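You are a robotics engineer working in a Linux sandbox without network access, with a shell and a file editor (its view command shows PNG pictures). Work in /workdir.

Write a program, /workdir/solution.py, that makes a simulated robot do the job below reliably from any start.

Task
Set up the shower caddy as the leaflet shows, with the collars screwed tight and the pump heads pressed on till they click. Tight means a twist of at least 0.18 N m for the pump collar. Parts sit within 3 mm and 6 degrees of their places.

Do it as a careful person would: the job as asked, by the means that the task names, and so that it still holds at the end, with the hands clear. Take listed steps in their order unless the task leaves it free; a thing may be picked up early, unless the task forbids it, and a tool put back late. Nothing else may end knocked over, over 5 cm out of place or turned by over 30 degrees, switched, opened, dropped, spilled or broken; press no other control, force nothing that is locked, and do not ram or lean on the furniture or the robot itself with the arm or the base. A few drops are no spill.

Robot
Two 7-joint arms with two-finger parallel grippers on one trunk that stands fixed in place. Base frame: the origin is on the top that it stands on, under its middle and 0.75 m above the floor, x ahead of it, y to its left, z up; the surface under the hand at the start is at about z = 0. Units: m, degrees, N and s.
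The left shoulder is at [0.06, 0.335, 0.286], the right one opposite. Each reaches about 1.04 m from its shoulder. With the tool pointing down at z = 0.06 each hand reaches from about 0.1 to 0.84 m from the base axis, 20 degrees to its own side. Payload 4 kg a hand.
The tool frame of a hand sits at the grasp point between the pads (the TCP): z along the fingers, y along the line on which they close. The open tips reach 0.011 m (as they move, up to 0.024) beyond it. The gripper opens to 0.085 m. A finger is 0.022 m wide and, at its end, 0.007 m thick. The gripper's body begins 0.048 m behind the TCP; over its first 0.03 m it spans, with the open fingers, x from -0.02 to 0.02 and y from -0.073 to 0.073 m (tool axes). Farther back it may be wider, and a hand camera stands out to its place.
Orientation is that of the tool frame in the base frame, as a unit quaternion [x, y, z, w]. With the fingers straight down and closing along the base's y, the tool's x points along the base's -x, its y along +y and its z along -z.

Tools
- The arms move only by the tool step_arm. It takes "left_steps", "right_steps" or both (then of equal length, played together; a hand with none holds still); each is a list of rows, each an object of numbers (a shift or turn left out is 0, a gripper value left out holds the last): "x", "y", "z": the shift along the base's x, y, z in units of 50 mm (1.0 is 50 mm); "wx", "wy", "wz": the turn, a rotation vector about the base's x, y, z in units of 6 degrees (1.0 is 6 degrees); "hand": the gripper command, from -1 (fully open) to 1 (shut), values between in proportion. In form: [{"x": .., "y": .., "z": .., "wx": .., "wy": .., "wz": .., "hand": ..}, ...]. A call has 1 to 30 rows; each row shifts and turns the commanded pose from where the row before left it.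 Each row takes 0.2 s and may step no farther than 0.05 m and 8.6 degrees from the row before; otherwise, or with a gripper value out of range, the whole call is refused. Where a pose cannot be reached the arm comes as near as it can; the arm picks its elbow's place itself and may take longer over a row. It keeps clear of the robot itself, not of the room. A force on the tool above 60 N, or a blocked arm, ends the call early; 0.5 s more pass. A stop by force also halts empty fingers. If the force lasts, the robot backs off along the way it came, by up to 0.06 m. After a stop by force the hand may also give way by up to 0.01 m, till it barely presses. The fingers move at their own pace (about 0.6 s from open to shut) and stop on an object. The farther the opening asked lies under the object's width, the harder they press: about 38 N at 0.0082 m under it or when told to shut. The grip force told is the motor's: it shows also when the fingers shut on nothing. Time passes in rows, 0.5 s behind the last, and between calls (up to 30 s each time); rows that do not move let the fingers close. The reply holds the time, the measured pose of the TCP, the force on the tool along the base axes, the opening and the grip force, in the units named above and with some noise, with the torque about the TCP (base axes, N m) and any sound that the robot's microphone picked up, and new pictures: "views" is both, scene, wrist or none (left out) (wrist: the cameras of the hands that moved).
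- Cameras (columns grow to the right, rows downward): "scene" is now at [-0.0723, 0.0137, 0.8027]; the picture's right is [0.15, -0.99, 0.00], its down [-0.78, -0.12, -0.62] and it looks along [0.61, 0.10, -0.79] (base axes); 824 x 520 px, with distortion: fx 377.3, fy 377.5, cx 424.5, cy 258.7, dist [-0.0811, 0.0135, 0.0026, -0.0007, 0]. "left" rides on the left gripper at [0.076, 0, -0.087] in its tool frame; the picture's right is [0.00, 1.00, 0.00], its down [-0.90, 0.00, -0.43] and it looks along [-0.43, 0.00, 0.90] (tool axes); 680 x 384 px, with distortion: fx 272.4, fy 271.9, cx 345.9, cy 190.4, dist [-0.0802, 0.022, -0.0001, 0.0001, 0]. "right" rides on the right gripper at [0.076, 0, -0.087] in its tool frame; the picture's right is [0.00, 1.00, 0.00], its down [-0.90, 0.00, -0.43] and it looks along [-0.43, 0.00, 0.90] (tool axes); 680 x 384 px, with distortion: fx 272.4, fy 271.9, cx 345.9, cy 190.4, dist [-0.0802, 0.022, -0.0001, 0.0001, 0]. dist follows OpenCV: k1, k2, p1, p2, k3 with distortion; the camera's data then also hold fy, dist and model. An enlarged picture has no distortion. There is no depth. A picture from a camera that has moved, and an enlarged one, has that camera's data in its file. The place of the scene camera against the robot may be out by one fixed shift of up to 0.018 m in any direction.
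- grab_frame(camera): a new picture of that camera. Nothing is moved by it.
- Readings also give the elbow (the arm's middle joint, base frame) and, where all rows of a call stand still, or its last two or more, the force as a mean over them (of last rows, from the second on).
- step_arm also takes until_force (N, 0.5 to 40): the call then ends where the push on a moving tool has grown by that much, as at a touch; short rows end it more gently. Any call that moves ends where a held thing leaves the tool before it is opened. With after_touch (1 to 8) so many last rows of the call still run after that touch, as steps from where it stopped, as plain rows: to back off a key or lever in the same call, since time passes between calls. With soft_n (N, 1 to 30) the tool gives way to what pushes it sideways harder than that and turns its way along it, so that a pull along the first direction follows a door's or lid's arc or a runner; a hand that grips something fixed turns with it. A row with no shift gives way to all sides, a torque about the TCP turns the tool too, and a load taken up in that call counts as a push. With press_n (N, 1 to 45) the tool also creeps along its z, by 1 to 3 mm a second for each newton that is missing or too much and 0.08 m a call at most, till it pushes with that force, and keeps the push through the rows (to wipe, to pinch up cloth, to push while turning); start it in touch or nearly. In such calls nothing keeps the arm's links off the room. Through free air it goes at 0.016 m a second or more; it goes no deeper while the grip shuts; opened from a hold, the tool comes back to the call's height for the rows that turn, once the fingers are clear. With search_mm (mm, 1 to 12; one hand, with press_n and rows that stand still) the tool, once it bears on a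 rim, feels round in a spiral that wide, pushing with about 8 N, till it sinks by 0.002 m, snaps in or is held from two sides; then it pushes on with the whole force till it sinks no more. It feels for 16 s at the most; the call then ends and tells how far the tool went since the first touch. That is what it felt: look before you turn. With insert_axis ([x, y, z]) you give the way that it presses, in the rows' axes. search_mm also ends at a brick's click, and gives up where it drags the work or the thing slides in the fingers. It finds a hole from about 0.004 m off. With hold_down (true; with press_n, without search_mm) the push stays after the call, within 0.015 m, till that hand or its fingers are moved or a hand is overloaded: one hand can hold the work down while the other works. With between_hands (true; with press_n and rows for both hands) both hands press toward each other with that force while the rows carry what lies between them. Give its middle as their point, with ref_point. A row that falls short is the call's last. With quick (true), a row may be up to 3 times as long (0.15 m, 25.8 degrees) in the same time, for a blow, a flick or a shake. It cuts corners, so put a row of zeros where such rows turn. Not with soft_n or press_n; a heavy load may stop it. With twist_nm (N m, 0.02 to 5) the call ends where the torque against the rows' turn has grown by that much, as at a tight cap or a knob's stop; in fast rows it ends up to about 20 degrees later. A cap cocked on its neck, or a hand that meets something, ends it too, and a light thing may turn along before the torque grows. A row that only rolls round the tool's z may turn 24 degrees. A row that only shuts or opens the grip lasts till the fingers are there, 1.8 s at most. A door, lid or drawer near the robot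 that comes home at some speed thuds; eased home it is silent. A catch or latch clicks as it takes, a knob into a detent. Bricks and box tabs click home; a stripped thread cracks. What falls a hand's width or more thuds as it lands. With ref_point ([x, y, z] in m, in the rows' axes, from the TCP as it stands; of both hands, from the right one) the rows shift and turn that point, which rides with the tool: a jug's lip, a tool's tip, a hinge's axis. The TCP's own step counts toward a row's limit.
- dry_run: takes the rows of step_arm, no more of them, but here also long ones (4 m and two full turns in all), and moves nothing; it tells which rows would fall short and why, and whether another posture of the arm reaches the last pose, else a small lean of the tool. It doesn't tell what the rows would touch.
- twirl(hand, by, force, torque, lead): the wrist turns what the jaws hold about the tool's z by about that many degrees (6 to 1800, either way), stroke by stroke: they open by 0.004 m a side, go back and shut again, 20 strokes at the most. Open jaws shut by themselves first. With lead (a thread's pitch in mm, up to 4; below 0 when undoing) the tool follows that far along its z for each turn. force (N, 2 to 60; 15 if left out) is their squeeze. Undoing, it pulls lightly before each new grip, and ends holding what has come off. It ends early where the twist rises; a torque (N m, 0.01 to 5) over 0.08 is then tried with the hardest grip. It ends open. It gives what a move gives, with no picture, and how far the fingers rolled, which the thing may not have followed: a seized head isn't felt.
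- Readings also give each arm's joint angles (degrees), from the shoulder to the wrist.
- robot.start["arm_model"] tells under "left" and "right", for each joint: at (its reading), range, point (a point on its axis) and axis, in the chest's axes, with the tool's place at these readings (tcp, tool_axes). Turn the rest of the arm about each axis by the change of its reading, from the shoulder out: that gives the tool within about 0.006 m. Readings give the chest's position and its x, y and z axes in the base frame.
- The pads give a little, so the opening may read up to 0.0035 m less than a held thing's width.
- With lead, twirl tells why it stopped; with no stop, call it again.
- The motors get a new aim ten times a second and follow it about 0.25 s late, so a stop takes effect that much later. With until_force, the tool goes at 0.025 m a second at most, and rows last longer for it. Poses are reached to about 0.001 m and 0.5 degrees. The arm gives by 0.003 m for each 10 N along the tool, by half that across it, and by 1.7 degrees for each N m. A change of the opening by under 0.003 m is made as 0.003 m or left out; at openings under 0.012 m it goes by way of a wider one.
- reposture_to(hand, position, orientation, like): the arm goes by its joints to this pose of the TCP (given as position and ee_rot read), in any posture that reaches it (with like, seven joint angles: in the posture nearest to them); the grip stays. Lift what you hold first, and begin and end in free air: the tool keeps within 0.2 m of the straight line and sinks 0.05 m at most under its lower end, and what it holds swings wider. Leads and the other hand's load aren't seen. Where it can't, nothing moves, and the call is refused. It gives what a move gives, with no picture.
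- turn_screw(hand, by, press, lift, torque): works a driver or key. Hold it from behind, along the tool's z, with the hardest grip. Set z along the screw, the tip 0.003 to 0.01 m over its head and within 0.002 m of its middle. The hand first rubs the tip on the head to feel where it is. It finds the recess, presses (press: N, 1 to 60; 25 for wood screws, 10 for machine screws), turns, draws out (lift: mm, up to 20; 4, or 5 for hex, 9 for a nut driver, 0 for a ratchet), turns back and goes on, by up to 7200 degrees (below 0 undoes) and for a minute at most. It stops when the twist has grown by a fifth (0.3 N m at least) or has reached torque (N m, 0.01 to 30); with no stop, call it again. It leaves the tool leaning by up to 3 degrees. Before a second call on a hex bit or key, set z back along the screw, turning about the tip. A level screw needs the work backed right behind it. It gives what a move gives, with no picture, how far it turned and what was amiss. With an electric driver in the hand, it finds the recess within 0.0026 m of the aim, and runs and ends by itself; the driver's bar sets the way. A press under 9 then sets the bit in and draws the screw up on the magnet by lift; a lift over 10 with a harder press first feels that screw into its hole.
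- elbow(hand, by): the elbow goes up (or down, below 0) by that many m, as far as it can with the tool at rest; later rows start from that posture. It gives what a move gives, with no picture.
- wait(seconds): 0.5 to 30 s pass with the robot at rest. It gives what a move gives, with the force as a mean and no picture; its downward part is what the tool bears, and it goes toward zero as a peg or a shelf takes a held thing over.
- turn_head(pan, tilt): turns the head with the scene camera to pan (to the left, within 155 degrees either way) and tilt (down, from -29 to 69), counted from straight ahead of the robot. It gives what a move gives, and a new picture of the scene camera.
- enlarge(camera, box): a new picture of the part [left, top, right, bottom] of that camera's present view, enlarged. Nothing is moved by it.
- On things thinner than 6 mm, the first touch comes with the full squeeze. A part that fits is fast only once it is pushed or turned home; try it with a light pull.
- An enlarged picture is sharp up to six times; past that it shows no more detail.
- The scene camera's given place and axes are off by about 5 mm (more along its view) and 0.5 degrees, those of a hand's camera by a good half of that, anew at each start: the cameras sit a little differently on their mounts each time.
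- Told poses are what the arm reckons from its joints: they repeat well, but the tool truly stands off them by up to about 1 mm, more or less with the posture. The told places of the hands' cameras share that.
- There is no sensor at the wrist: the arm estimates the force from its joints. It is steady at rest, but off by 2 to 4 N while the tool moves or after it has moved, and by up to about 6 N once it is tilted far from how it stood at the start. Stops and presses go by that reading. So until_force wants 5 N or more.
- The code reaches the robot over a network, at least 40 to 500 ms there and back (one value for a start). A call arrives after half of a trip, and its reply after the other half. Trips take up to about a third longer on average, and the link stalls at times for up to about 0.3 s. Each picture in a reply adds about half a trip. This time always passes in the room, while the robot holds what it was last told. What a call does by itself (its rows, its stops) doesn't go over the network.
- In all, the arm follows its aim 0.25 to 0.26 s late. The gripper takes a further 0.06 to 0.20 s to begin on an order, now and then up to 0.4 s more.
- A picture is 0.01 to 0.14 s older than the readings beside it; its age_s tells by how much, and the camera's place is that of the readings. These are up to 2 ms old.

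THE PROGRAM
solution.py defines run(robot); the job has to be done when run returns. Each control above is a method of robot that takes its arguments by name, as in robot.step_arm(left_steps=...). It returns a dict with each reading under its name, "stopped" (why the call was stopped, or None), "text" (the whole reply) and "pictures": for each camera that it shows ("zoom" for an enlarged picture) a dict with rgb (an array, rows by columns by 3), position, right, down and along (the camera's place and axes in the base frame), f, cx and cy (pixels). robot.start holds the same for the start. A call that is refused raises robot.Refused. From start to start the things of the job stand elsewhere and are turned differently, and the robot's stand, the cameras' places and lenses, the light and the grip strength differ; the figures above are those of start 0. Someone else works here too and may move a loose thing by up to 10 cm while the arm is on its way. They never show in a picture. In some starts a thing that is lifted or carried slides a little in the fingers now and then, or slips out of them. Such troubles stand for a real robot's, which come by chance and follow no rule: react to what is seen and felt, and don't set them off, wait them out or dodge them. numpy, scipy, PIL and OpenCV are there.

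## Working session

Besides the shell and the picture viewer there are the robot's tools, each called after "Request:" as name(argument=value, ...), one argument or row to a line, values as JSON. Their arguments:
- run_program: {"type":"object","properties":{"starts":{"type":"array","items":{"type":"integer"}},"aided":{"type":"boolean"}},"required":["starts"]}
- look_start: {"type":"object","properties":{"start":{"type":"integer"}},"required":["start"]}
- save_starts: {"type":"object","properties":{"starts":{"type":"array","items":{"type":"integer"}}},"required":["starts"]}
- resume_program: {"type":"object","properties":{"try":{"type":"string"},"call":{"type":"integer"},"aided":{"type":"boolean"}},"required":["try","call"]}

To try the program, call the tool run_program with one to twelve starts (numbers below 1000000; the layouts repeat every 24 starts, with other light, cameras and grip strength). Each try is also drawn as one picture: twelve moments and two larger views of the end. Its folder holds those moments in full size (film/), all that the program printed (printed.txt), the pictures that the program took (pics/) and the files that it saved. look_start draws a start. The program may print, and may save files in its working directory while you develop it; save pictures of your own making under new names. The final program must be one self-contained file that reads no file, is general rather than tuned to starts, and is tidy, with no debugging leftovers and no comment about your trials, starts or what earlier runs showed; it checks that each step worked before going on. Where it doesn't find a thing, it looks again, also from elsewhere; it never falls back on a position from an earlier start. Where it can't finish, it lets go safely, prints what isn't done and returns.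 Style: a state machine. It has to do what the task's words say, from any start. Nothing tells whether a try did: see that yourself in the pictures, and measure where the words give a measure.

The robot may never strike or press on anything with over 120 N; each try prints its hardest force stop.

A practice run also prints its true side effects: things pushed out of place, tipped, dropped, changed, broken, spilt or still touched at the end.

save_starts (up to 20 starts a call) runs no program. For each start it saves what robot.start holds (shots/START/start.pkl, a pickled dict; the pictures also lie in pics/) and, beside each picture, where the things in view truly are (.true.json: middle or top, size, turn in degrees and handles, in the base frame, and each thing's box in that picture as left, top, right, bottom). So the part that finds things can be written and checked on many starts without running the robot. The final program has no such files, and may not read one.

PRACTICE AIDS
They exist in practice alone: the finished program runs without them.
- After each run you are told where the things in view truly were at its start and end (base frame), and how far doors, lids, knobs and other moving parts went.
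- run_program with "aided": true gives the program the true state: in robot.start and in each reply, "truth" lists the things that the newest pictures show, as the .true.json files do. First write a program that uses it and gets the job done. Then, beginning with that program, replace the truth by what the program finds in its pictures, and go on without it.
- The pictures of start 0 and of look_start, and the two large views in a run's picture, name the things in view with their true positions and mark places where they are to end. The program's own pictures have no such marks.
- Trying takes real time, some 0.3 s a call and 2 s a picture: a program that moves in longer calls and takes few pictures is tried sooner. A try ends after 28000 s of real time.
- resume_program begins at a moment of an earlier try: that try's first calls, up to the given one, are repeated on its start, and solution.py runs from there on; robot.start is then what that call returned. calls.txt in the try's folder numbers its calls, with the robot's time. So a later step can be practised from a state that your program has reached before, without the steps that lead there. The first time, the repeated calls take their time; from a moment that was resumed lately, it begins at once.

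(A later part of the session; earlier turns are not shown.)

Request:
run_program(
  starts=[3,10,5,6,14,11,16,20],
  aided=true,
)

```text
start 3: the program ran to its end; ended at 813 s after 366 calls; force stops 0; side effects: none; picture: runs/019_start3/film.png
truly, at the start (base frame, m): shower caddy middle [0.495, -0.1, 0.015], turned -14.0 degrees; refill bottle middle [0.407, -0.378, 0.068], turned 92.0 degrees; pump tube middle [0.405, 0.195, 0.084], turned 90.0 degrees; name plate middle [0.48, -0.301, 0.021], turned 92.0 degrees; refill bottle middle [0.406, -0.264, 0.068], turned 131.0 degrees; pump tube middle [0.405, 0.27, 0.084], turned 90.0 degrees; name plate middle [0.484, -0.451, 0.021], turned 92.0 degrees; refill bottle middle [0.375, -0.478, 0.068], turned 27.0 degrees; pump tube middle [0.405, 0.345, 0.084], turned 90.0 degrees; name plate middle [0.482, -0.376, 0.021], turned 92.0 degrees; drip dish middle [0.606, -0.494, 0.021], turned 110.0 degrees; soap grid middle [0.602, -0.371, 0.02], turned -175.0 degrees; olive soap middle [0.632, -0.28, 0.023], turned 86.0 degrees; hand brush middle [0.347, 0.266, 0.044], turned -131.0 degrees; pump collar middle [0.615, 0.162, 0.019], turned -147.0 degrees; pump head middle [0.54, 0.195, 0.032], turned 90.0 degrees
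truly, at the end (base frame, m): shower caddy middle [0.493, -0.105, 0.015], turned -12.0 degrees; refill bottle middle [0.371, -0.064, 0.064], turned 168.0 degrees; pump tube middle [0.22, 0.258, 0.015], turned -172.0 degrees; name plate middle [0.48, -0.301, 0.021], turned 92.0 degrees; refill bottle middle [0.445, -0.08, 0.064], turned -102.0 degrees; pump tube middle [0.371, -0.063, 0.087], turned 125.0 degrees; name plate middle [0.486, -0.451, 0.021], turned 92.0 degrees; refill bottle middle [0.518, -0.095, 0.064], turned 168.0 degrees; pump tube middle [0.226, 0.298, 0.009], turned 173.0 degrees; name plate middle [0.484, -0.375, 0.021], turned 92.0 degrees; drip dish middle [0.606, -0.494, 0.021], turned 110.0 degrees; soap grid middle [0.602, -0.371, 0.02], turned -175.0 degrees; olive soap middle [0.632, -0.28, 0.023], turned 86.0 degrees; hand brush middle [0.347, 0.266, 0.044], turned -131.0 degrees; pump collar middle [0.614, 0.162, 0.019], turned -147.0 degrees; pump head middle [0.539, 0.195, 0.032], turned 90.0 degrees
orange bottle: it is not where it was
orange bottle: it does not go in
tube: the caddy is not where it was
tube: it does not go in
tube: it does not go in
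tube: it does not go in
tube: it does not go in
tube: it does not go in
tube: it does not go in
tube: it does not go in
tube: it does not go in
tube: it has slid too far in the fingers
tube: it does not go in
tube: it has slid too far in the fingers
tube: it does not go in
not done: tube, tube, tube

start 10: the program ran to its end; ended at 533 s after 298 calls; force stops 11, the hardest at 65 N; side effects: none; picture: runs/019_start10/film.png
truly, at the start (base frame, m): shower caddy middle [0.507, -0.035, 0.015], turned -169.0 degrees; refill bottle middle [0.701, -0.303, 0.068], turned 132.0 degrees; pump tube middle [0.29, 0.071, 0.084], turned 135.0 degrees; name plate middle [0.707, -0.197, 0.021], turned 132.0 degrees; refill bottle middle [0.651, -0.247, 0.068], turned 132.0 degrees; pump tube middle [0.237, 0.124, 0.084], turned 135.0 degrees; name plate middle [0.807, -0.309, 0.021], turned 132.0 degrees; refill bottle middle [0.751, -0.359, 0.068], turned 132.0 degrees; pump tube middle [0.184, 0.177, 0.084], turned 135.0 degrees; name plate middle [0.757, -0.253, 0.021], turned 132.0 degrees; drip dish middle [0.874, -0.279, 0.023], turned -82.0 degrees; soap grid middle [0.821, -0.19, 0.02], turned 132.0 degrees; olive soap middle [0.771, -0.134, 0.023], turned 132.0 degrees; hand brush middle [0.301, 0.331, 0.054], turned -72.0 degrees; pump collar middle [0.44, 0.215, 0.019], turned -110.0 degrees; pump head middle [0.386, 0.166, 0.032], turned 135.0 degrees
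truly, at the end (base frame, m): shower caddy middle [0.507, -0.035, 0.015], turned -169.0 degrees; refill bottle middle [0.636, -0.026, 0.064], turned 101.0 degrees; pump tube middle [0.591, -0.024, 0.039], turned 11.0 degrees; name plate middle [0.707, -0.197, 0.021], turned 132.0 degrees; refill bottle middle [0.561, -0.04, 0.064], turned 101.0 degrees; pump tube middle [0.635, -0.026, 0.087], turned 66.0 degrees; name plate middle [0.807, -0.309, 0.021], turned 132.0 degrees; refill bottle middle [0.488, -0.054, 0.064], turned -79.0 degrees; pump tube middle [0.324, -0.559, 0.009], turned 121.0 degrees; name plate middle [0.757, -0.253, 0.021], turned 132.0 degrees; drip dish middle [0.874, -0.279, 0.023], turned -82.0 degrees; soap grid middle [0.821, -0.19, 0.02], turned 132.0 degrees; olive soap middle [0.771, -0.134, 0.023], turned 132.0 degrees; hand brush middle [0.301, 0.331, 0.054], turned -72.0 degrees; pump collar middle [0.439, 0.215, 0.019], turned -110.0 degrees; pump head middle [0.385, 0.166, 0.032], turned 135.0 degrees
tube: the right arm was stopped: stopped in row 5 (right hand): the arm was blocked; the commanded pose is now the measured one
tube: the right arm was stopped: stopped in row 5 (right hand): the force on the tool passed its limit at 64 N (the readings are from after the stop); the commanded pose is now the measured one
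tube: the right arm was stopped: stopped in row 4 (right hand): the force on the tool passed its limit at 65 N (the readings are from after the stop); the commanded pose is now the measured one
tube: the right arm was stopped: stopped in row 5 (right hand): the force on the tool passed its limit at 64 N (the readings are from after the stop); the commanded pose is now the measured one
tube: the right arm was stopped: stopped in row 4 (right hand): the force on the tool passed its limit at 64 N (the readings are from after the stop); the commanded pose is now the measured one
tube: the right arm was stopped: stopped in row 5 (right hand): the force on the tool passed its limit at 65 N (the readings are from after the stop); the commanded pose is now the measured one
tube: the right arm was stopped: stopped in row 5 (right hand): the force on the tool passed its limit at 64 N (the readings are from after the stop); the commanded pose is now the measured one
tube: the right arm was stopped: stopped in row 5 (right hand): the force on the tool passed its limit at 63 N (the readings are from after the stop); the commanded pose is now the measured one
tube: the right arm was stopped: stopped in row 5 (right hand): the force on the tool passed its limit at 62 N (the readings are from after the stop); the commanded pose is now the measured one
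tube: the right arm was stopped: stopped in row 5 (right hand): the force on the tool passed its limit at 62 N (the readings are from after the stop); the commanded pose is now the measured one
tube: the right arm was stopped: stopped in row 5 (right hand): the force on the tool passed its limit at 61 N (the readings are from after the stop); the commanded pose is now the measured one
tube: the right arm was stopped: stopped in row 5 (right hand): the force on the tool passed its limit at 61 N (the readings are from after the stop); the commanded pose is now the measured one
tube: the right arm was stopped: stopped in row 5 (right hand): the arm was blocked; the commanded pose is now the measured one
not done: tube, tube, tube

start 5: the program ran to its end; ended at 699 s after 271 calls; force stops 0; side effects: none; picture: runs/019_start5/film.png
truly, at the start (base frame, m): shower caddy middle [0.577, -0.014, 0.015], turned -39.0 degrees; refill bottle middle [0.687, -0.305, 0.068], turned -172.0 degrees; pump tube middle [0.293, 0.084, 0.084], turned 134.0 degrees; name plate middle [0.689, -0.223, 0.021], turned 135.0 degrees; refill bottle middle [0.625, -0.236, 0.068], turned 132.0 degrees; pump tube middle [0.241, 0.138, 0.084], turned 134.0 degrees; name plate middle [0.795, -0.329, 0.021], turned 135.0 degrees; refill bottle middle [0.74, -0.427, 0.068], turned 6.0 degrees; pump tube middle [0.189, 0.192, 0.084], turned 134.0 degrees; name plate middle [0.742, -0.276, 0.021], turned 135.0 degrees; drip dish middle [0.859, -0.265, 0.023], turned 135.0 degrees; soap grid middle [0.803, -0.209, 0.02], turned 135.0 degrees; olive soap middle [0.75, -0.156, 0.023], turned 135.0 degrees; hand brush middle [0.327, 0.359, 0.054], turned -29.0 degrees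; pump collar middle [0.342, 0.096, 0.019], turned 134.0 degrees; pump head middle [0.391, 0.178, 0.032], turned 134.0 degrees
truly, at the end (base frame, m): shower caddy middle [0.577, -0.014, 0.015], turned -39.0 degrees; refill bottle middle [0.487, 0.078, 0.064], turned -129.0 degrees; pump tube middle [0.487, 0.078, 0.087], turned 117.0 degrees; name plate middle [0.689, -0.223, 0.021], turned 135.0 degrees; refill bottle middle [0.546, 0.031, 0.064], turned 51.0 degrees; pump tube middle [0.547, 0.032, 0.087], turned 95.0 degrees; name plate middle [0.795, -0.329, 0.021], turned 135.0 degrees; refill bottle middle [0.74, -0.427, 0.068], turned 6.0 degrees; pump tube middle [0.189, 0.192, 0.084], turned 134.0 degrees; name plate middle [0.742, -0.276, 0.021], turned 135.0 degrees; drip dish middle [0.859, -0.265, 0.023], turned 135.0 degrees; soap grid middle [0.803, -0.209, 0.02], turned 135.0 degrees; olive soap middle [0.75, -0.156, 0.023], turned 135.0 degrees; hand brush middle [0.327, 0.359, 0.054], turned -30.0 degrees; pump collar middle [0.421, -0.019, 0.009], turned 68.0 degrees; pump head middle [0.39, 0.178, 0.032], turned 134.0 degrees
collar: it does not go in
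collar: it does not go in
collar: it does not go in
collar: it does not go in
collar: it does not go in
collar: it does not go in
collar: it does not go in
collar: it does not go in
collar: it does not go in
collar: it does not go in
collar: it does not go in
collar: it does not go in
collar: it does not go in
not done: collar, head, head

start 6: the program ran to its end; ended at 1544 s after 608 calls; force stops 0; side effects: none; picture: runs/019_start6/film.png
truly, at the start (base frame, m): shower caddy middle [0.49, -0.066, 0.015], turned 131.0 degrees; refill bottle middle [0.68, -0.335, 0.068], turned 135.0 degrees; pump tube middle [0.267, 0.06, 0.084], turned 130.0 degrees; name plate middle [0.68, -0.229, 0.021], turned 135.0 degrees; refill bottle middle [0.627, -0.281, 0.068], turned 135.0 degrees; pump tube middle [0.219, 0.118, 0.084], turned 130.0 degrees; name plate middle [0.786, -0.335, 0.021], turned 135.0 degrees; refill bottle middle [0.733, -0.388, 0.068], turned 135.0 degrees; pump tube middle [0.17, 0.175, 0.084], turned 130.0 degrees; name plate middle [0.733, -0.282, 0.021], turned 135.0 degrees; drip dish middle [0.85, -0.272, 0.023], turned 135.0 degrees; soap grid middle [0.793, -0.215, 0.02], turned 135.0 degrees; olive soap middle [0.739, -0.105, 0.021], turned -138.0 degrees; hand brush middle [0.368, 0.243, 0.054], turned 130.0 degrees; pump collar middle [0.341, 0.087, 0.019], turned 16.0 degrees; pump head middle [0.371, 0.147, 0.032], turned 130.0 degrees
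truly, at the end (base frame, m): shower caddy middle [0.489, -0.068, 0.015], turned 131.0 degrees; refill bottle middle [0.562, -0.174, 0.064], turned -139.0 degrees; pump tube middle [0.513, -0.116, 0.087], turned 102.0 degrees; name plate middle [0.68, -0.229, 0.021], turned 135.0 degrees; refill bottle middle [0.512, -0.117, 0.064], turned 41.0 degrees; pump tube middle [0.562, -0.174, 0.086], turned 72.0 degrees; name plate middle [0.786, -0.335, 0.021], turned 135.0 degrees; refill bottle middle [0.733, -0.388, 0.068], turned 135.0 degrees; pump tube middle [0.17, 0.175, 0.084], turned 130.0 degrees; name plate middle [0.733, -0.282, 0.021], turned 135.0 degrees; drip dish middle [0.85, -0.272, 0.023], turned 135.0 degrees; soap grid middle [0.793, -0.215, 0.02], turned 135.0 degrees; olive soap middle [0.74, -0.105, 0.021], turned -138.0 degrees; hand brush middle [0.368, 0.243, 0.054], turned 130.0 degrees; pump collar middle [0.389, 0.044, 0.037], turned 5.0 degrees; pump head middle [0.555, -0.13, 0.038], turned -173.0 degrees
head: it does not go in
head: it does not go in
head: it does not go in
head: it does not go in
head: it has slid too far in the fingers
head: it does not go in
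head: it does not go in
head: it does not go in
head: it does not click
GIVEUP head
head: the head is not to be found
head: the head is not to be found
head: there is no way to move it
head: there is no way to move it
head: there is no way to move it
head: there is no way to move it
GIVEUP head
the caddy is set up

start 14: the program ran to its end; ended at 1887 s after 769 calls; force stops 0; side effects: pump head on the floor; picture: runs/019_start14/film.png
truly, at the start (base frame, m): shower caddy middle [0.519, -0.041, 0.015], turned -73.0 degrees; refill bottle middle [0.689, -0.329, 0.068], turned 135.0 degrees; pump tube middle [0.295, 0.073, 0.084], turned 135.0 degrees; name plate middle [0.689, -0.223, 0.021], turned 135.0 degrees; refill bottle middle [0.545, -0.305, 0.055], turned 131.0 degrees; pump tube middle [0.242, 0.126, 0.084], turned 135.0 degrees; name plate middle [0.795, -0.329, 0.021], turned 135.0 degrees; refill bottle middle [0.702, -0.436, 0.06], turned -135.0 degrees; pump tube middle [0.189, 0.179, 0.084], turned 135.0 degrees; name plate middle [0.742, -0.276, 0.021], turned 135.0 degrees; drip dish middle [0.896, -0.261, 0.023], turned -89.0 degrees; soap grid middle [0.803, -0.209, 0.02], turned 135.0 degrees; olive soap middle [0.718, -0.166, 0.023], turned 111.0 degrees; hand brush middle [0.3, 0.17, 0.054], turned -101.0 degrees; pump collar middle [0.464, 0.227, 0.019], turned -83.0 degrees; pump head middle [0.391, 0.17, 0.032], turned 135.0 degrees
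truly, at the end (base frame, m): shower caddy middle [0.525, -0.05, 0.015], turned -73.0 degrees; refill bottle middle [0.501, 0.076, 0.064], turned -162.0 degrees; pump tube middle [0.501, 0.076, 0.086], turned 121.0 degrees; name plate middle [0.689, -0.223, 0.021], turned 135.0 degrees; refill bottle middle [0.524, 0.004, 0.064], turned 18.0 degrees; pump tube middle [0.523, 0.004, 0.087], turned 105.0 degrees; name plate middle [0.795, -0.329, 0.021], turned 135.0 degrees; refill bottle middle [0.702, -0.437, 0.06], turned -135.0 degrees; pump tube middle [0.2, 0.156, 0.084], turned 117.0 degrees; name plate middle [0.742, -0.276, 0.021], turned 135.0 degrees; drip dish middle [0.896, -0.261, 0.023], turned -89.0 degrees; soap grid middle [0.803, -0.209, 0.02], turned 135.0 degrees; olive soap middle [0.718, -0.166, 0.023], turned 111.0 degrees; hand brush middle [0.291, 0.094, 0.021], turned 56.0 degrees; pump collar middle [0.501, 0.076, 0.115], turned -96.0 degrees; pump head middle [1.263, 1.01, -0.742], turned -101.0 degrees
collar: it is not where it was
head: the fingers met something on the way
head: the fingers missed it
head: the fingers missed it
head: the fingers missed it
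head: the fingers missed it
GIVEUP head
purple bottle: it does not sit in its place
purple bottle: it does not go in
purple bottle: it does not go in
purple bottle: it does not go in
purple bottle: it does not go in
purple bottle: it does not go in
purple bottle: it does not go in
head: it is fast, but does not seem to sit quite right
the caddy is set up

start 11: the program ran to its end; ended at 863 s after 440 calls; force stops 0; side effects: purple name plate on the floor; picture: runs/019_start11/film.png
truly, at the start (base frame, m): shower caddy middle [0.512, -0.026, 0.015], turned 137.0 degrees; refill bottle middle [0.373, -0.367, 0.068], turned 60.0 degrees; pump tube middle [0.405, 0.195, 0.084], turned 90.0 degrees; name plate middle [0.48, -0.295, 0.021], turned 90.0 degrees; refill bottle middle [0.384, -0.278, 0.068], turned -102.0 degrees; pump tube middle [0.405, 0.27, 0.084], turned 90.0 degrees; name plate middle [0.48, -0.445, 0.021], turned 90.0 degrees; refill bottle middle [0.339, -0.443, 0.061], turned -85.0 degrees; pump tube middle [0.405, 0.345, 0.084], turned 90.0 degrees; name plate middle [0.48, -0.37, 0.021], turned 90.0 degrees; drip dish middle [0.565, -0.471, 0.023], turned -31.0 degrees; soap grid middle [0.57, -0.365, 0.02], turned 90.0 degrees; olive soap middle [0.609, -0.267, 0.023], turned -20.0 degrees; hand brush middle [0.486, 0.35, 0.054], turned 112.0 degrees; pump collar middle [0.461, 0.183, 0.019], turned 71.0 degrees; pump head middle [0.54, 0.195, 0.032], turned 90.0 degrees
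truly, at the end (base frame, m): shower caddy middle [0.512, -0.026, 0.015], turned 137.0 degrees; refill bottle middle [0.373, -0.367, 0.068], turned 60.0 degrees; pump tube middle [0.405, 0.195, 0.084], turned 90.0 degrees; name plate middle [0.591, -0.129, 0.01], turned -43.0 degrees; refill bottle middle [0.541, -0.073, 0.064], turned -43.0 degrees; pump tube middle [0.405, 0.27, 0.084], turned 90.0 degrees; name plate middle [0.512, 0.166, -0.748], turned 175.0 degrees; refill bottle middle [0.339, -0.443, 0.061], turned -85.0 degrees; pump tube middle [0.405, 0.345, 0.084], turned 90.0 degrees; name plate middle [0.521, 0.015, 0.035], turned 137.0 degrees; drip dish middle [0.418, 0.062, 0.033], turned -43.0 degrees; soap grid middle [0.418, 0.061, 0.045], turned 137.0 degrees; olive soap middle [0.418, 0.063, 0.063], turned -44.0 degrees; hand brush middle [0.449, 0.013, 0.052], turned -43.0 degrees; pump collar middle [0.461, 0.183, 0.019], turned 71.0 degrees; pump head middle [0.54, 0.195, 0.032], turned 90.0 degrees
teal plate: zero-size array to reduction operation maximum which has no identity
teal plate: zero-size array to reduction operation maximum which has no identity
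teal plate: zero-size array to reduction operation maximum which has no identity
teal plate: zero-size array to reduction operation maximum which has no identity
teal plate: zero-size array to reduction operation maximum which has no identity
GIVEUP teal plate
purple plate: it is not where it was
purple plate: there is no way to move it
purple plate: there is no way to move it
GIVEUP purple plate
brush: the fingers missed it
brush: the fingers missed it
brush: it is not where it was
the caddy is set up

start 16: the program ran to its end; ended at 908 s after 489 calls; force stops 0; side effects: none; picture: runs/019_start16/film.png
truly, at the start (base frame, m): shower caddy middle [0.555, -0.035, 0.015], turned -80.0 degrees; refill bottle middle [0.405, -0.37, 0.068], turned 90.0 degrees; pump tube middle [0.405, 0.195, 0.084], turned 90.0 degrees; name plate middle [0.48, -0.295, 0.021], turned 90.0 degrees; refill bottle middle [0.383, -0.257, 0.068], turned 114.0 degrees; pump tube middle [0.405, 0.27, 0.084], turned 90.0 degrees; name plate middle [0.48, -0.445, 0.021], turned 90.0 degrees; refill bottle middle [0.343, -0.446, 0.063], turned -125.0 degrees; pump tube middle [0.405, 0.345, 0.084], turned 90.0 degrees; name plate middle [0.48, -0.37, 0.021], turned 90.0 degrees; drip dish middle [0.629, -0.475, 0.023], turned 74.0 degrees; soap grid middle [0.57, -0.365, 0.02], turned 90.0 degrees; olive soap middle [0.57, -0.29, 0.023], turned 90.0 degrees; hand brush middle [0.602, 0.341, 0.054], turned 132.0 degrees; pump collar middle [0.598, 0.218, 0.019], turned 96.0 degrees; pump head middle [0.54, 0.195, 0.032], turned 90.0 degrees
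truly, at the end (base frame, m): shower caddy middle [0.557, -0.035, 0.015], turned -80.0 degrees; refill bottle middle [0.405, -0.37, 0.068], turned 90.0 degrees; pump tube middle [0.405, 0.195, 0.084], turned 90.0 degrees; name plate middle [0.5, 0.086, 0.035], turned -80.0 degrees; refill bottle middle [0.563, 0.02, 0.064], turned 100.0 degrees; pump tube middle [0.405, 0.27, 0.084], turned 90.0 degrees; name plate middle [0.512, 0.012, 0.035], turned -80.0 degrees; refill bottle middle [0.342, -0.446, 0.063], turned -125.0 degrees; pump tube middle [0.405, 0.345, 0.084], turned 90.0 degrees; name plate middle [0.463, -0.362, 0.014], turned 91.0 degrees; drip dish middle [0.578, -0.155, 0.037], turned -82.0 degrees; soap grid middle [0.578, -0.157, 0.049], turned 99.0 degrees; olive soap middle [0.579, -0.162, 0.067], turned -80.0 degrees; hand brush middle [0.585, -0.105, 0.052], turned 100.0 degrees; pump collar middle [0.598, 0.218, 0.019], turned 96.0 degrees; pump head middle [0.54, 0.196, 0.032], turned 96.0 degrees
purple plate: the fingers missed it
purple plate: it is the other way up
purple plate: the fingers missed it
orange plate: the right arm was stopped: stopped in row 6 (right hand): the held thing left the tool; the commanded pose is now the measured one
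orange plate: zero-size array to reduction operation maximum which has no identity
orange plate: zero-size array to reduction operation maximum which has no identity
orange plate: zero-size array to reduction operation maximum which has no identity
orange plate: zero-size array to reduction operation maximum which has no identity
orange plate: zero-size array to reduction operation maximum which has no identity
GIVEUP orange plate
soap: the right arm was stopped: stopped in row 4 (right hand): the held thing left the tool; the commanded pose is now the measured one
soap: it does not sit in its place
soap: it does not sit in its place
soap: it does not sit in its place
soap: it does not sit in its place
GIVEUP soap
the caddy is set up

start 20: the program ran to its end; ended at 1015 s after 472 calls; force stops 0; side effects: none; picture: runs/019_start20/film.png
truly, at the start (base frame, m): shower caddy middle [0.486, -0.088, 0.015], turned -21.0 degrees; refill bottle middle [0.396, -0.358, 0.068], turned 85.0 degrees; pump tube middle [0.426, 0.192, 0.084], turned 95.0 degrees; name plate middle [0.477, -0.289, 0.021], turned 85.0 degrees; refill bottle middle [0.402, -0.283, 0.068], turned 85.0 degrees; pump tube middle [0.42, 0.266, 0.084], turned 95.0 degrees; name plate middle [0.465, -0.439, 0.021], turned 85.0 degrees; refill bottle middle [0.412, -0.448, 0.068], turned -138.0 degrees; pump tube middle [0.413, 0.341, 0.084], turned 95.0 degrees; name plate middle [0.471, -0.364, 0.021], turned 85.0 degrees; drip dish middle [0.569, -0.492, 0.022], turned 118.0 degrees; soap grid middle [0.54, -0.366, 0.02], turned 101.0 degrees; olive soap middle [0.639, -0.278, 0.022], turned 71.0 degrees; hand brush middle [0.472, 0.248, 0.054], turned -151.0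 degrees; pump collar middle [0.491, 0.197, 0.019], turned 95.0 degrees; pump head middle [0.561, 0.203, 0.032], turned 95.0 degrees
truly, at the end (base frame, m): shower caddy middle [0.486, -0.088, 0.015], turned -22.0 degrees; refill bottle middle [0.396, -0.358, 0.068], turned 85.0 degrees; pump tube middle [0.426, 0.192, 0.084], turned 95.0 degrees; name plate middle [0.353, -0.075, 0.035], turned -22.0 degrees; refill bottle middle [0.441, -0.054, 0.064], turned 68.0 degrees; pump tube middle [0.42, 0.266, 0.084], turned 95.0 degrees; name plate middle [0.424, -0.102, 0.035], turned 159.0 degrees; refill bottle middle [0.412, -0.448, 0.068], turned -138.0 degrees; pump tube middle [0.413, 0.341, 0.084], turned 95.0 degrees; name plate middle [0.483, -0.178, 0.002], turned -110.0 degrees; drip dish middle [0.605, -0.135, 0.033], turned 158.0 degrees; soap grid middle [0.605, -0.135, 0.045], turned 159.0 degrees; olive soap middle [0.605, -0.135, 0.063], turned 158.0 degrees; hand brush middle [0.559, -0.1, 0.052], turned -22.0 degrees; pump collar middle [0.491, 0.197, 0.019], turned 95.0 degrees; pump head middle [0.561, 0.203, 0.032], turned 95.0 degrees
teal plate: the fingers missed it
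purple plate: the fingers missed it
purple plate: the fingers missed it
purple plate: the fingers missed it
orange plate: the fingers missed it
orange plate: the fingers missed it
orange plate: the fingers missed it
orange plate: the fingers missed it
orange plate: it is the other way up
orange plate: the fingers missed it
GIVEUP orange plate
the caddy is set up
```

```bash
cd /workdir
cat > dev/brief.sh <<'EOF'
#!/bin/bash
# brief.sh RUN from to : compact story between call numbers
awk -F'[][ ]' -v a=$2 -v b=$3 '$2>=a && $2<=b' /workdir/runs/$1/log.txt | grep -E "${4:-==|DROP|SETBACK|GIVEUP|note|held|STATE (set|drag)}" | sed -e 's/ cpu.*//; s/; the commanded.*//; s/stopped in row/row/; s/ [0-9]*s\]/]/; s/, .insert_axis.: \[0, 0, -1\]//; s/ as the tool got//; s/  */ /g; s/, /,/g; s/ open [0-9./]*//g' | cut -c1-${5:-175}
EOF
chmod +x dev/brief.sh; dev/brief.sh 019_start3 48 235 | head -44
```

```text
[48] == teal bottle right cost 0.2 lean 0 w 50 from [406.6,-378.3,10.9] y92.0 t0.0
[56] DROP teal bottle row 1/20 [406.1,-378.6,148.0] y91.9 t0.0
[56] SETBACK teal bottle in carry : dropped on purpose
[59] note teal bottle [404.1,-379.0,10.9] y2.8 t0.0 p0.78 c0.74 s1.89 TRUE[-0.1,1.0,0.8] t0 y93.0
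[64] note teal bottle [404.0,-378.9,10.9] y2.8 t0.0 p0.70 c0.69 s3.20 TRUE[-0.0,0.9,0.8] t0 y93.0
[64] == teal bottle right cost 0.2 lean 0 w 50 from [404.0,-378.9,10.9] y2.8 t0.0
[73] held teal bottle #[72,73] firm p0.75 loose p0.76 [1.1,-0.0,-1.0] [0.5,-0.1,0.2] firm (0.81:0.9/0.66:0.8) TRUE[-0.5,0.9,-0.6] t0 y166.0
[79] == purple bottle right cost 0.3 lean 0 w 50 from [405.4,-264.0,10.9] y132.2 t0.0
[87] DROP purple bottle row 7/12 [451.1,-74.0,64.8] y76.2 t0.5
[87] SETBACK purple bottle in carry : dropped on purpose
[90] note purple bottle [445.3,-72.2,174.6] y73.5 t175.2 p0.13 c-0.56 s-1.77
[93] note purple bottle [440.8,-78.4,176.2] y78.2 t168.8 p0.32 c-0.55 s-1.73
[97] note purple bottle [400.4,-455.0,35.9] y-41.8 t90.0 p0.76 c0.73 s1.58 TRUE[0.0,0.0,1.1] t90 y138.0
[102] note purple bottle [400.3,-454.8,35.9] y-42.1 t90.0 p0.70 c0.78 s3.18 TRUE[-0.1,0.1,1.1] t90 y138.0
[102] == purple bottle right cost 4.7 lean 42 w 50 from [400.3,-454.8,35.9] y-42.1 t90.0
[111] held purple bottle #[110,111] firm p0.66 loose p0.69 [-0.6,0.7,0.8] [0.3,-0.6,-1.1] firm (0.63:0.4/0.65:1.0) TRUE[-0.1,0.1,1.1] t1 y-103.0
[114] step_arm right {'press_n': 10,'search_mm': 4} the right tool went since the first touch: [0.0003,-0.0043,-0.0214]|row 5 (right hand): it sank and bears again,or is held 
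[119] == orange bottle right cost 0.3 lean 0 w 50 from [374.9,-478.4,10.9] y27.3 t0.0
[124] SETBACK orange bottle in approach : it is not where it was
[127] note orange bottle [371.9,-479.1,13.8] y-76.5 t30.5 p0.79 c0.58 s2.31 TRUE[1.6,-0.7,-0.3] t31 y16.0
[132] note orange bottle [372.5,-479.6,14.4] y-77.1 t30.7 p0.72 c0.50 s2.53 TRUE[1.1,-0.4,-0.8] t31 y16.0
[132] == orange bottle right cost 1.2 lean 21 w 50 from [372.5,-479.6,14.4] y-77.1 t30.7
[140] DROP orange bottle row 3/19 [390.4,-433.4,125.1] y-79.4 t27.4
[140] SETBACK orange bottle in carry : dropped on purpose
[143] note orange bottle [382.0,-588.2,23.9] y99.3 t90.0 p0.86 c0.67 s1.58 TRUE[-0.5,2.2,1.1] t90 y22.0
[148] note orange bottle [381.7,-588.0,23.9] y86.0 t90.0 p0.66 c0.70 s3.07 TRUE[-0.3,2.0,1.1] t90 y22.0
[148] == orange bottle right cost 3.9 lean 51 w 50 from [381.7,-588.0,23.9] y86.0 t90.0
[157] held orange bottle #[156,157] firm p0.72 loose p0.74 [-1.4,-0.2,0.3] [0.1,-0.7,0.9] firm (0.64:0.7/0.76:0.9) TRUE[-1.0,0.7,0.7] t1 y167.0
[162] SETBACK orange bottle in lower : it does not go in
[163] == orange bottle right cost 1.7 lean 52 w 50 from [514.4,-83.6,37.5] y-102.9 t0.2
[167] held orange bottle #[166,167] firm p0.74 loose p0.74 [-0.6,-0.5,0.4] [-0.0,-0.3,0.2] firm (0.67:0.7/0.78:0.9) TRUE[-1.2,-0.0,1.2] t1 y166.0
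[170] step_arm right {'press_n': 10,'search_mm': 4} the right tool went since the first touch: [-0.0004,-0.0043,-0.0216]|row 5 (right hand): it sank and bears again,or is held
[175] == tube right cost 0.1 lean 0 w 14 from [403.6,195.5,116.0] y0.1 t0.0
[183] DROP tube row 3/11 [383.9,30.0,247.2] y-9.4 t0.3
[183] SETBACK tube in carry : dropped on purpose
[184] == tube right cost 0.2 lean 7 w 14 from [403.5,270.5,116.0] y0.1 t0.0
[193] DROP tube row 11/13 [373.4,-54.2,227.3] y-14.1 t0.1
[193] SETBACK tube in carry : dropped on purpose
[194] == tube left cost 0.4 lean 0 w 14 from [403.4,345.5,116.0] y0.1 t0.0
[205] held tube #[204,205] firm p0.70 loose p0.72 [0.1,-0.2,-0.5] [0.1,0.8,-0.0] firm (0.60:1.4/0.79:1.1) TRUE[0.7,-0.1,0.1] t1 y46.0
[211] SETBACK tube in align : the caddy is not where it was
[212] == tube left cost 0.0 lean 0 w 14 from [408.1,11.3,297.1] y90.5 t19.6
[215] held tube #[214,215] firm p0.71 loose p0.71 [0.3,-0.0,0.2] [0.1,0.1,-0.0] firm (0.61:1.4/0.80:1.0) TRUE[0.7,0.4,-0.2] t0 y33.0
[218] held tube #[217,218] firm p0.70 loose p0.71 [0.0,-0.0,0.6] [0.2,-0.8,0.0] firm (0.62:1.4/0.77:1.0) TRUE[0.9,-0.2,-0.5] t2 y33.0
```

```bash
cd /workdir && wc -l src/*.py
```

```text
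   280 src/a_geometry.py
   287 src/b_models.py
   284 src/c_vision.py
   349 src/d_search.py
   176 src/e_robot.py
   487 src/f_planning.py
   255 src/g_world.py
   464 src/h_job.py
  2582 total
```

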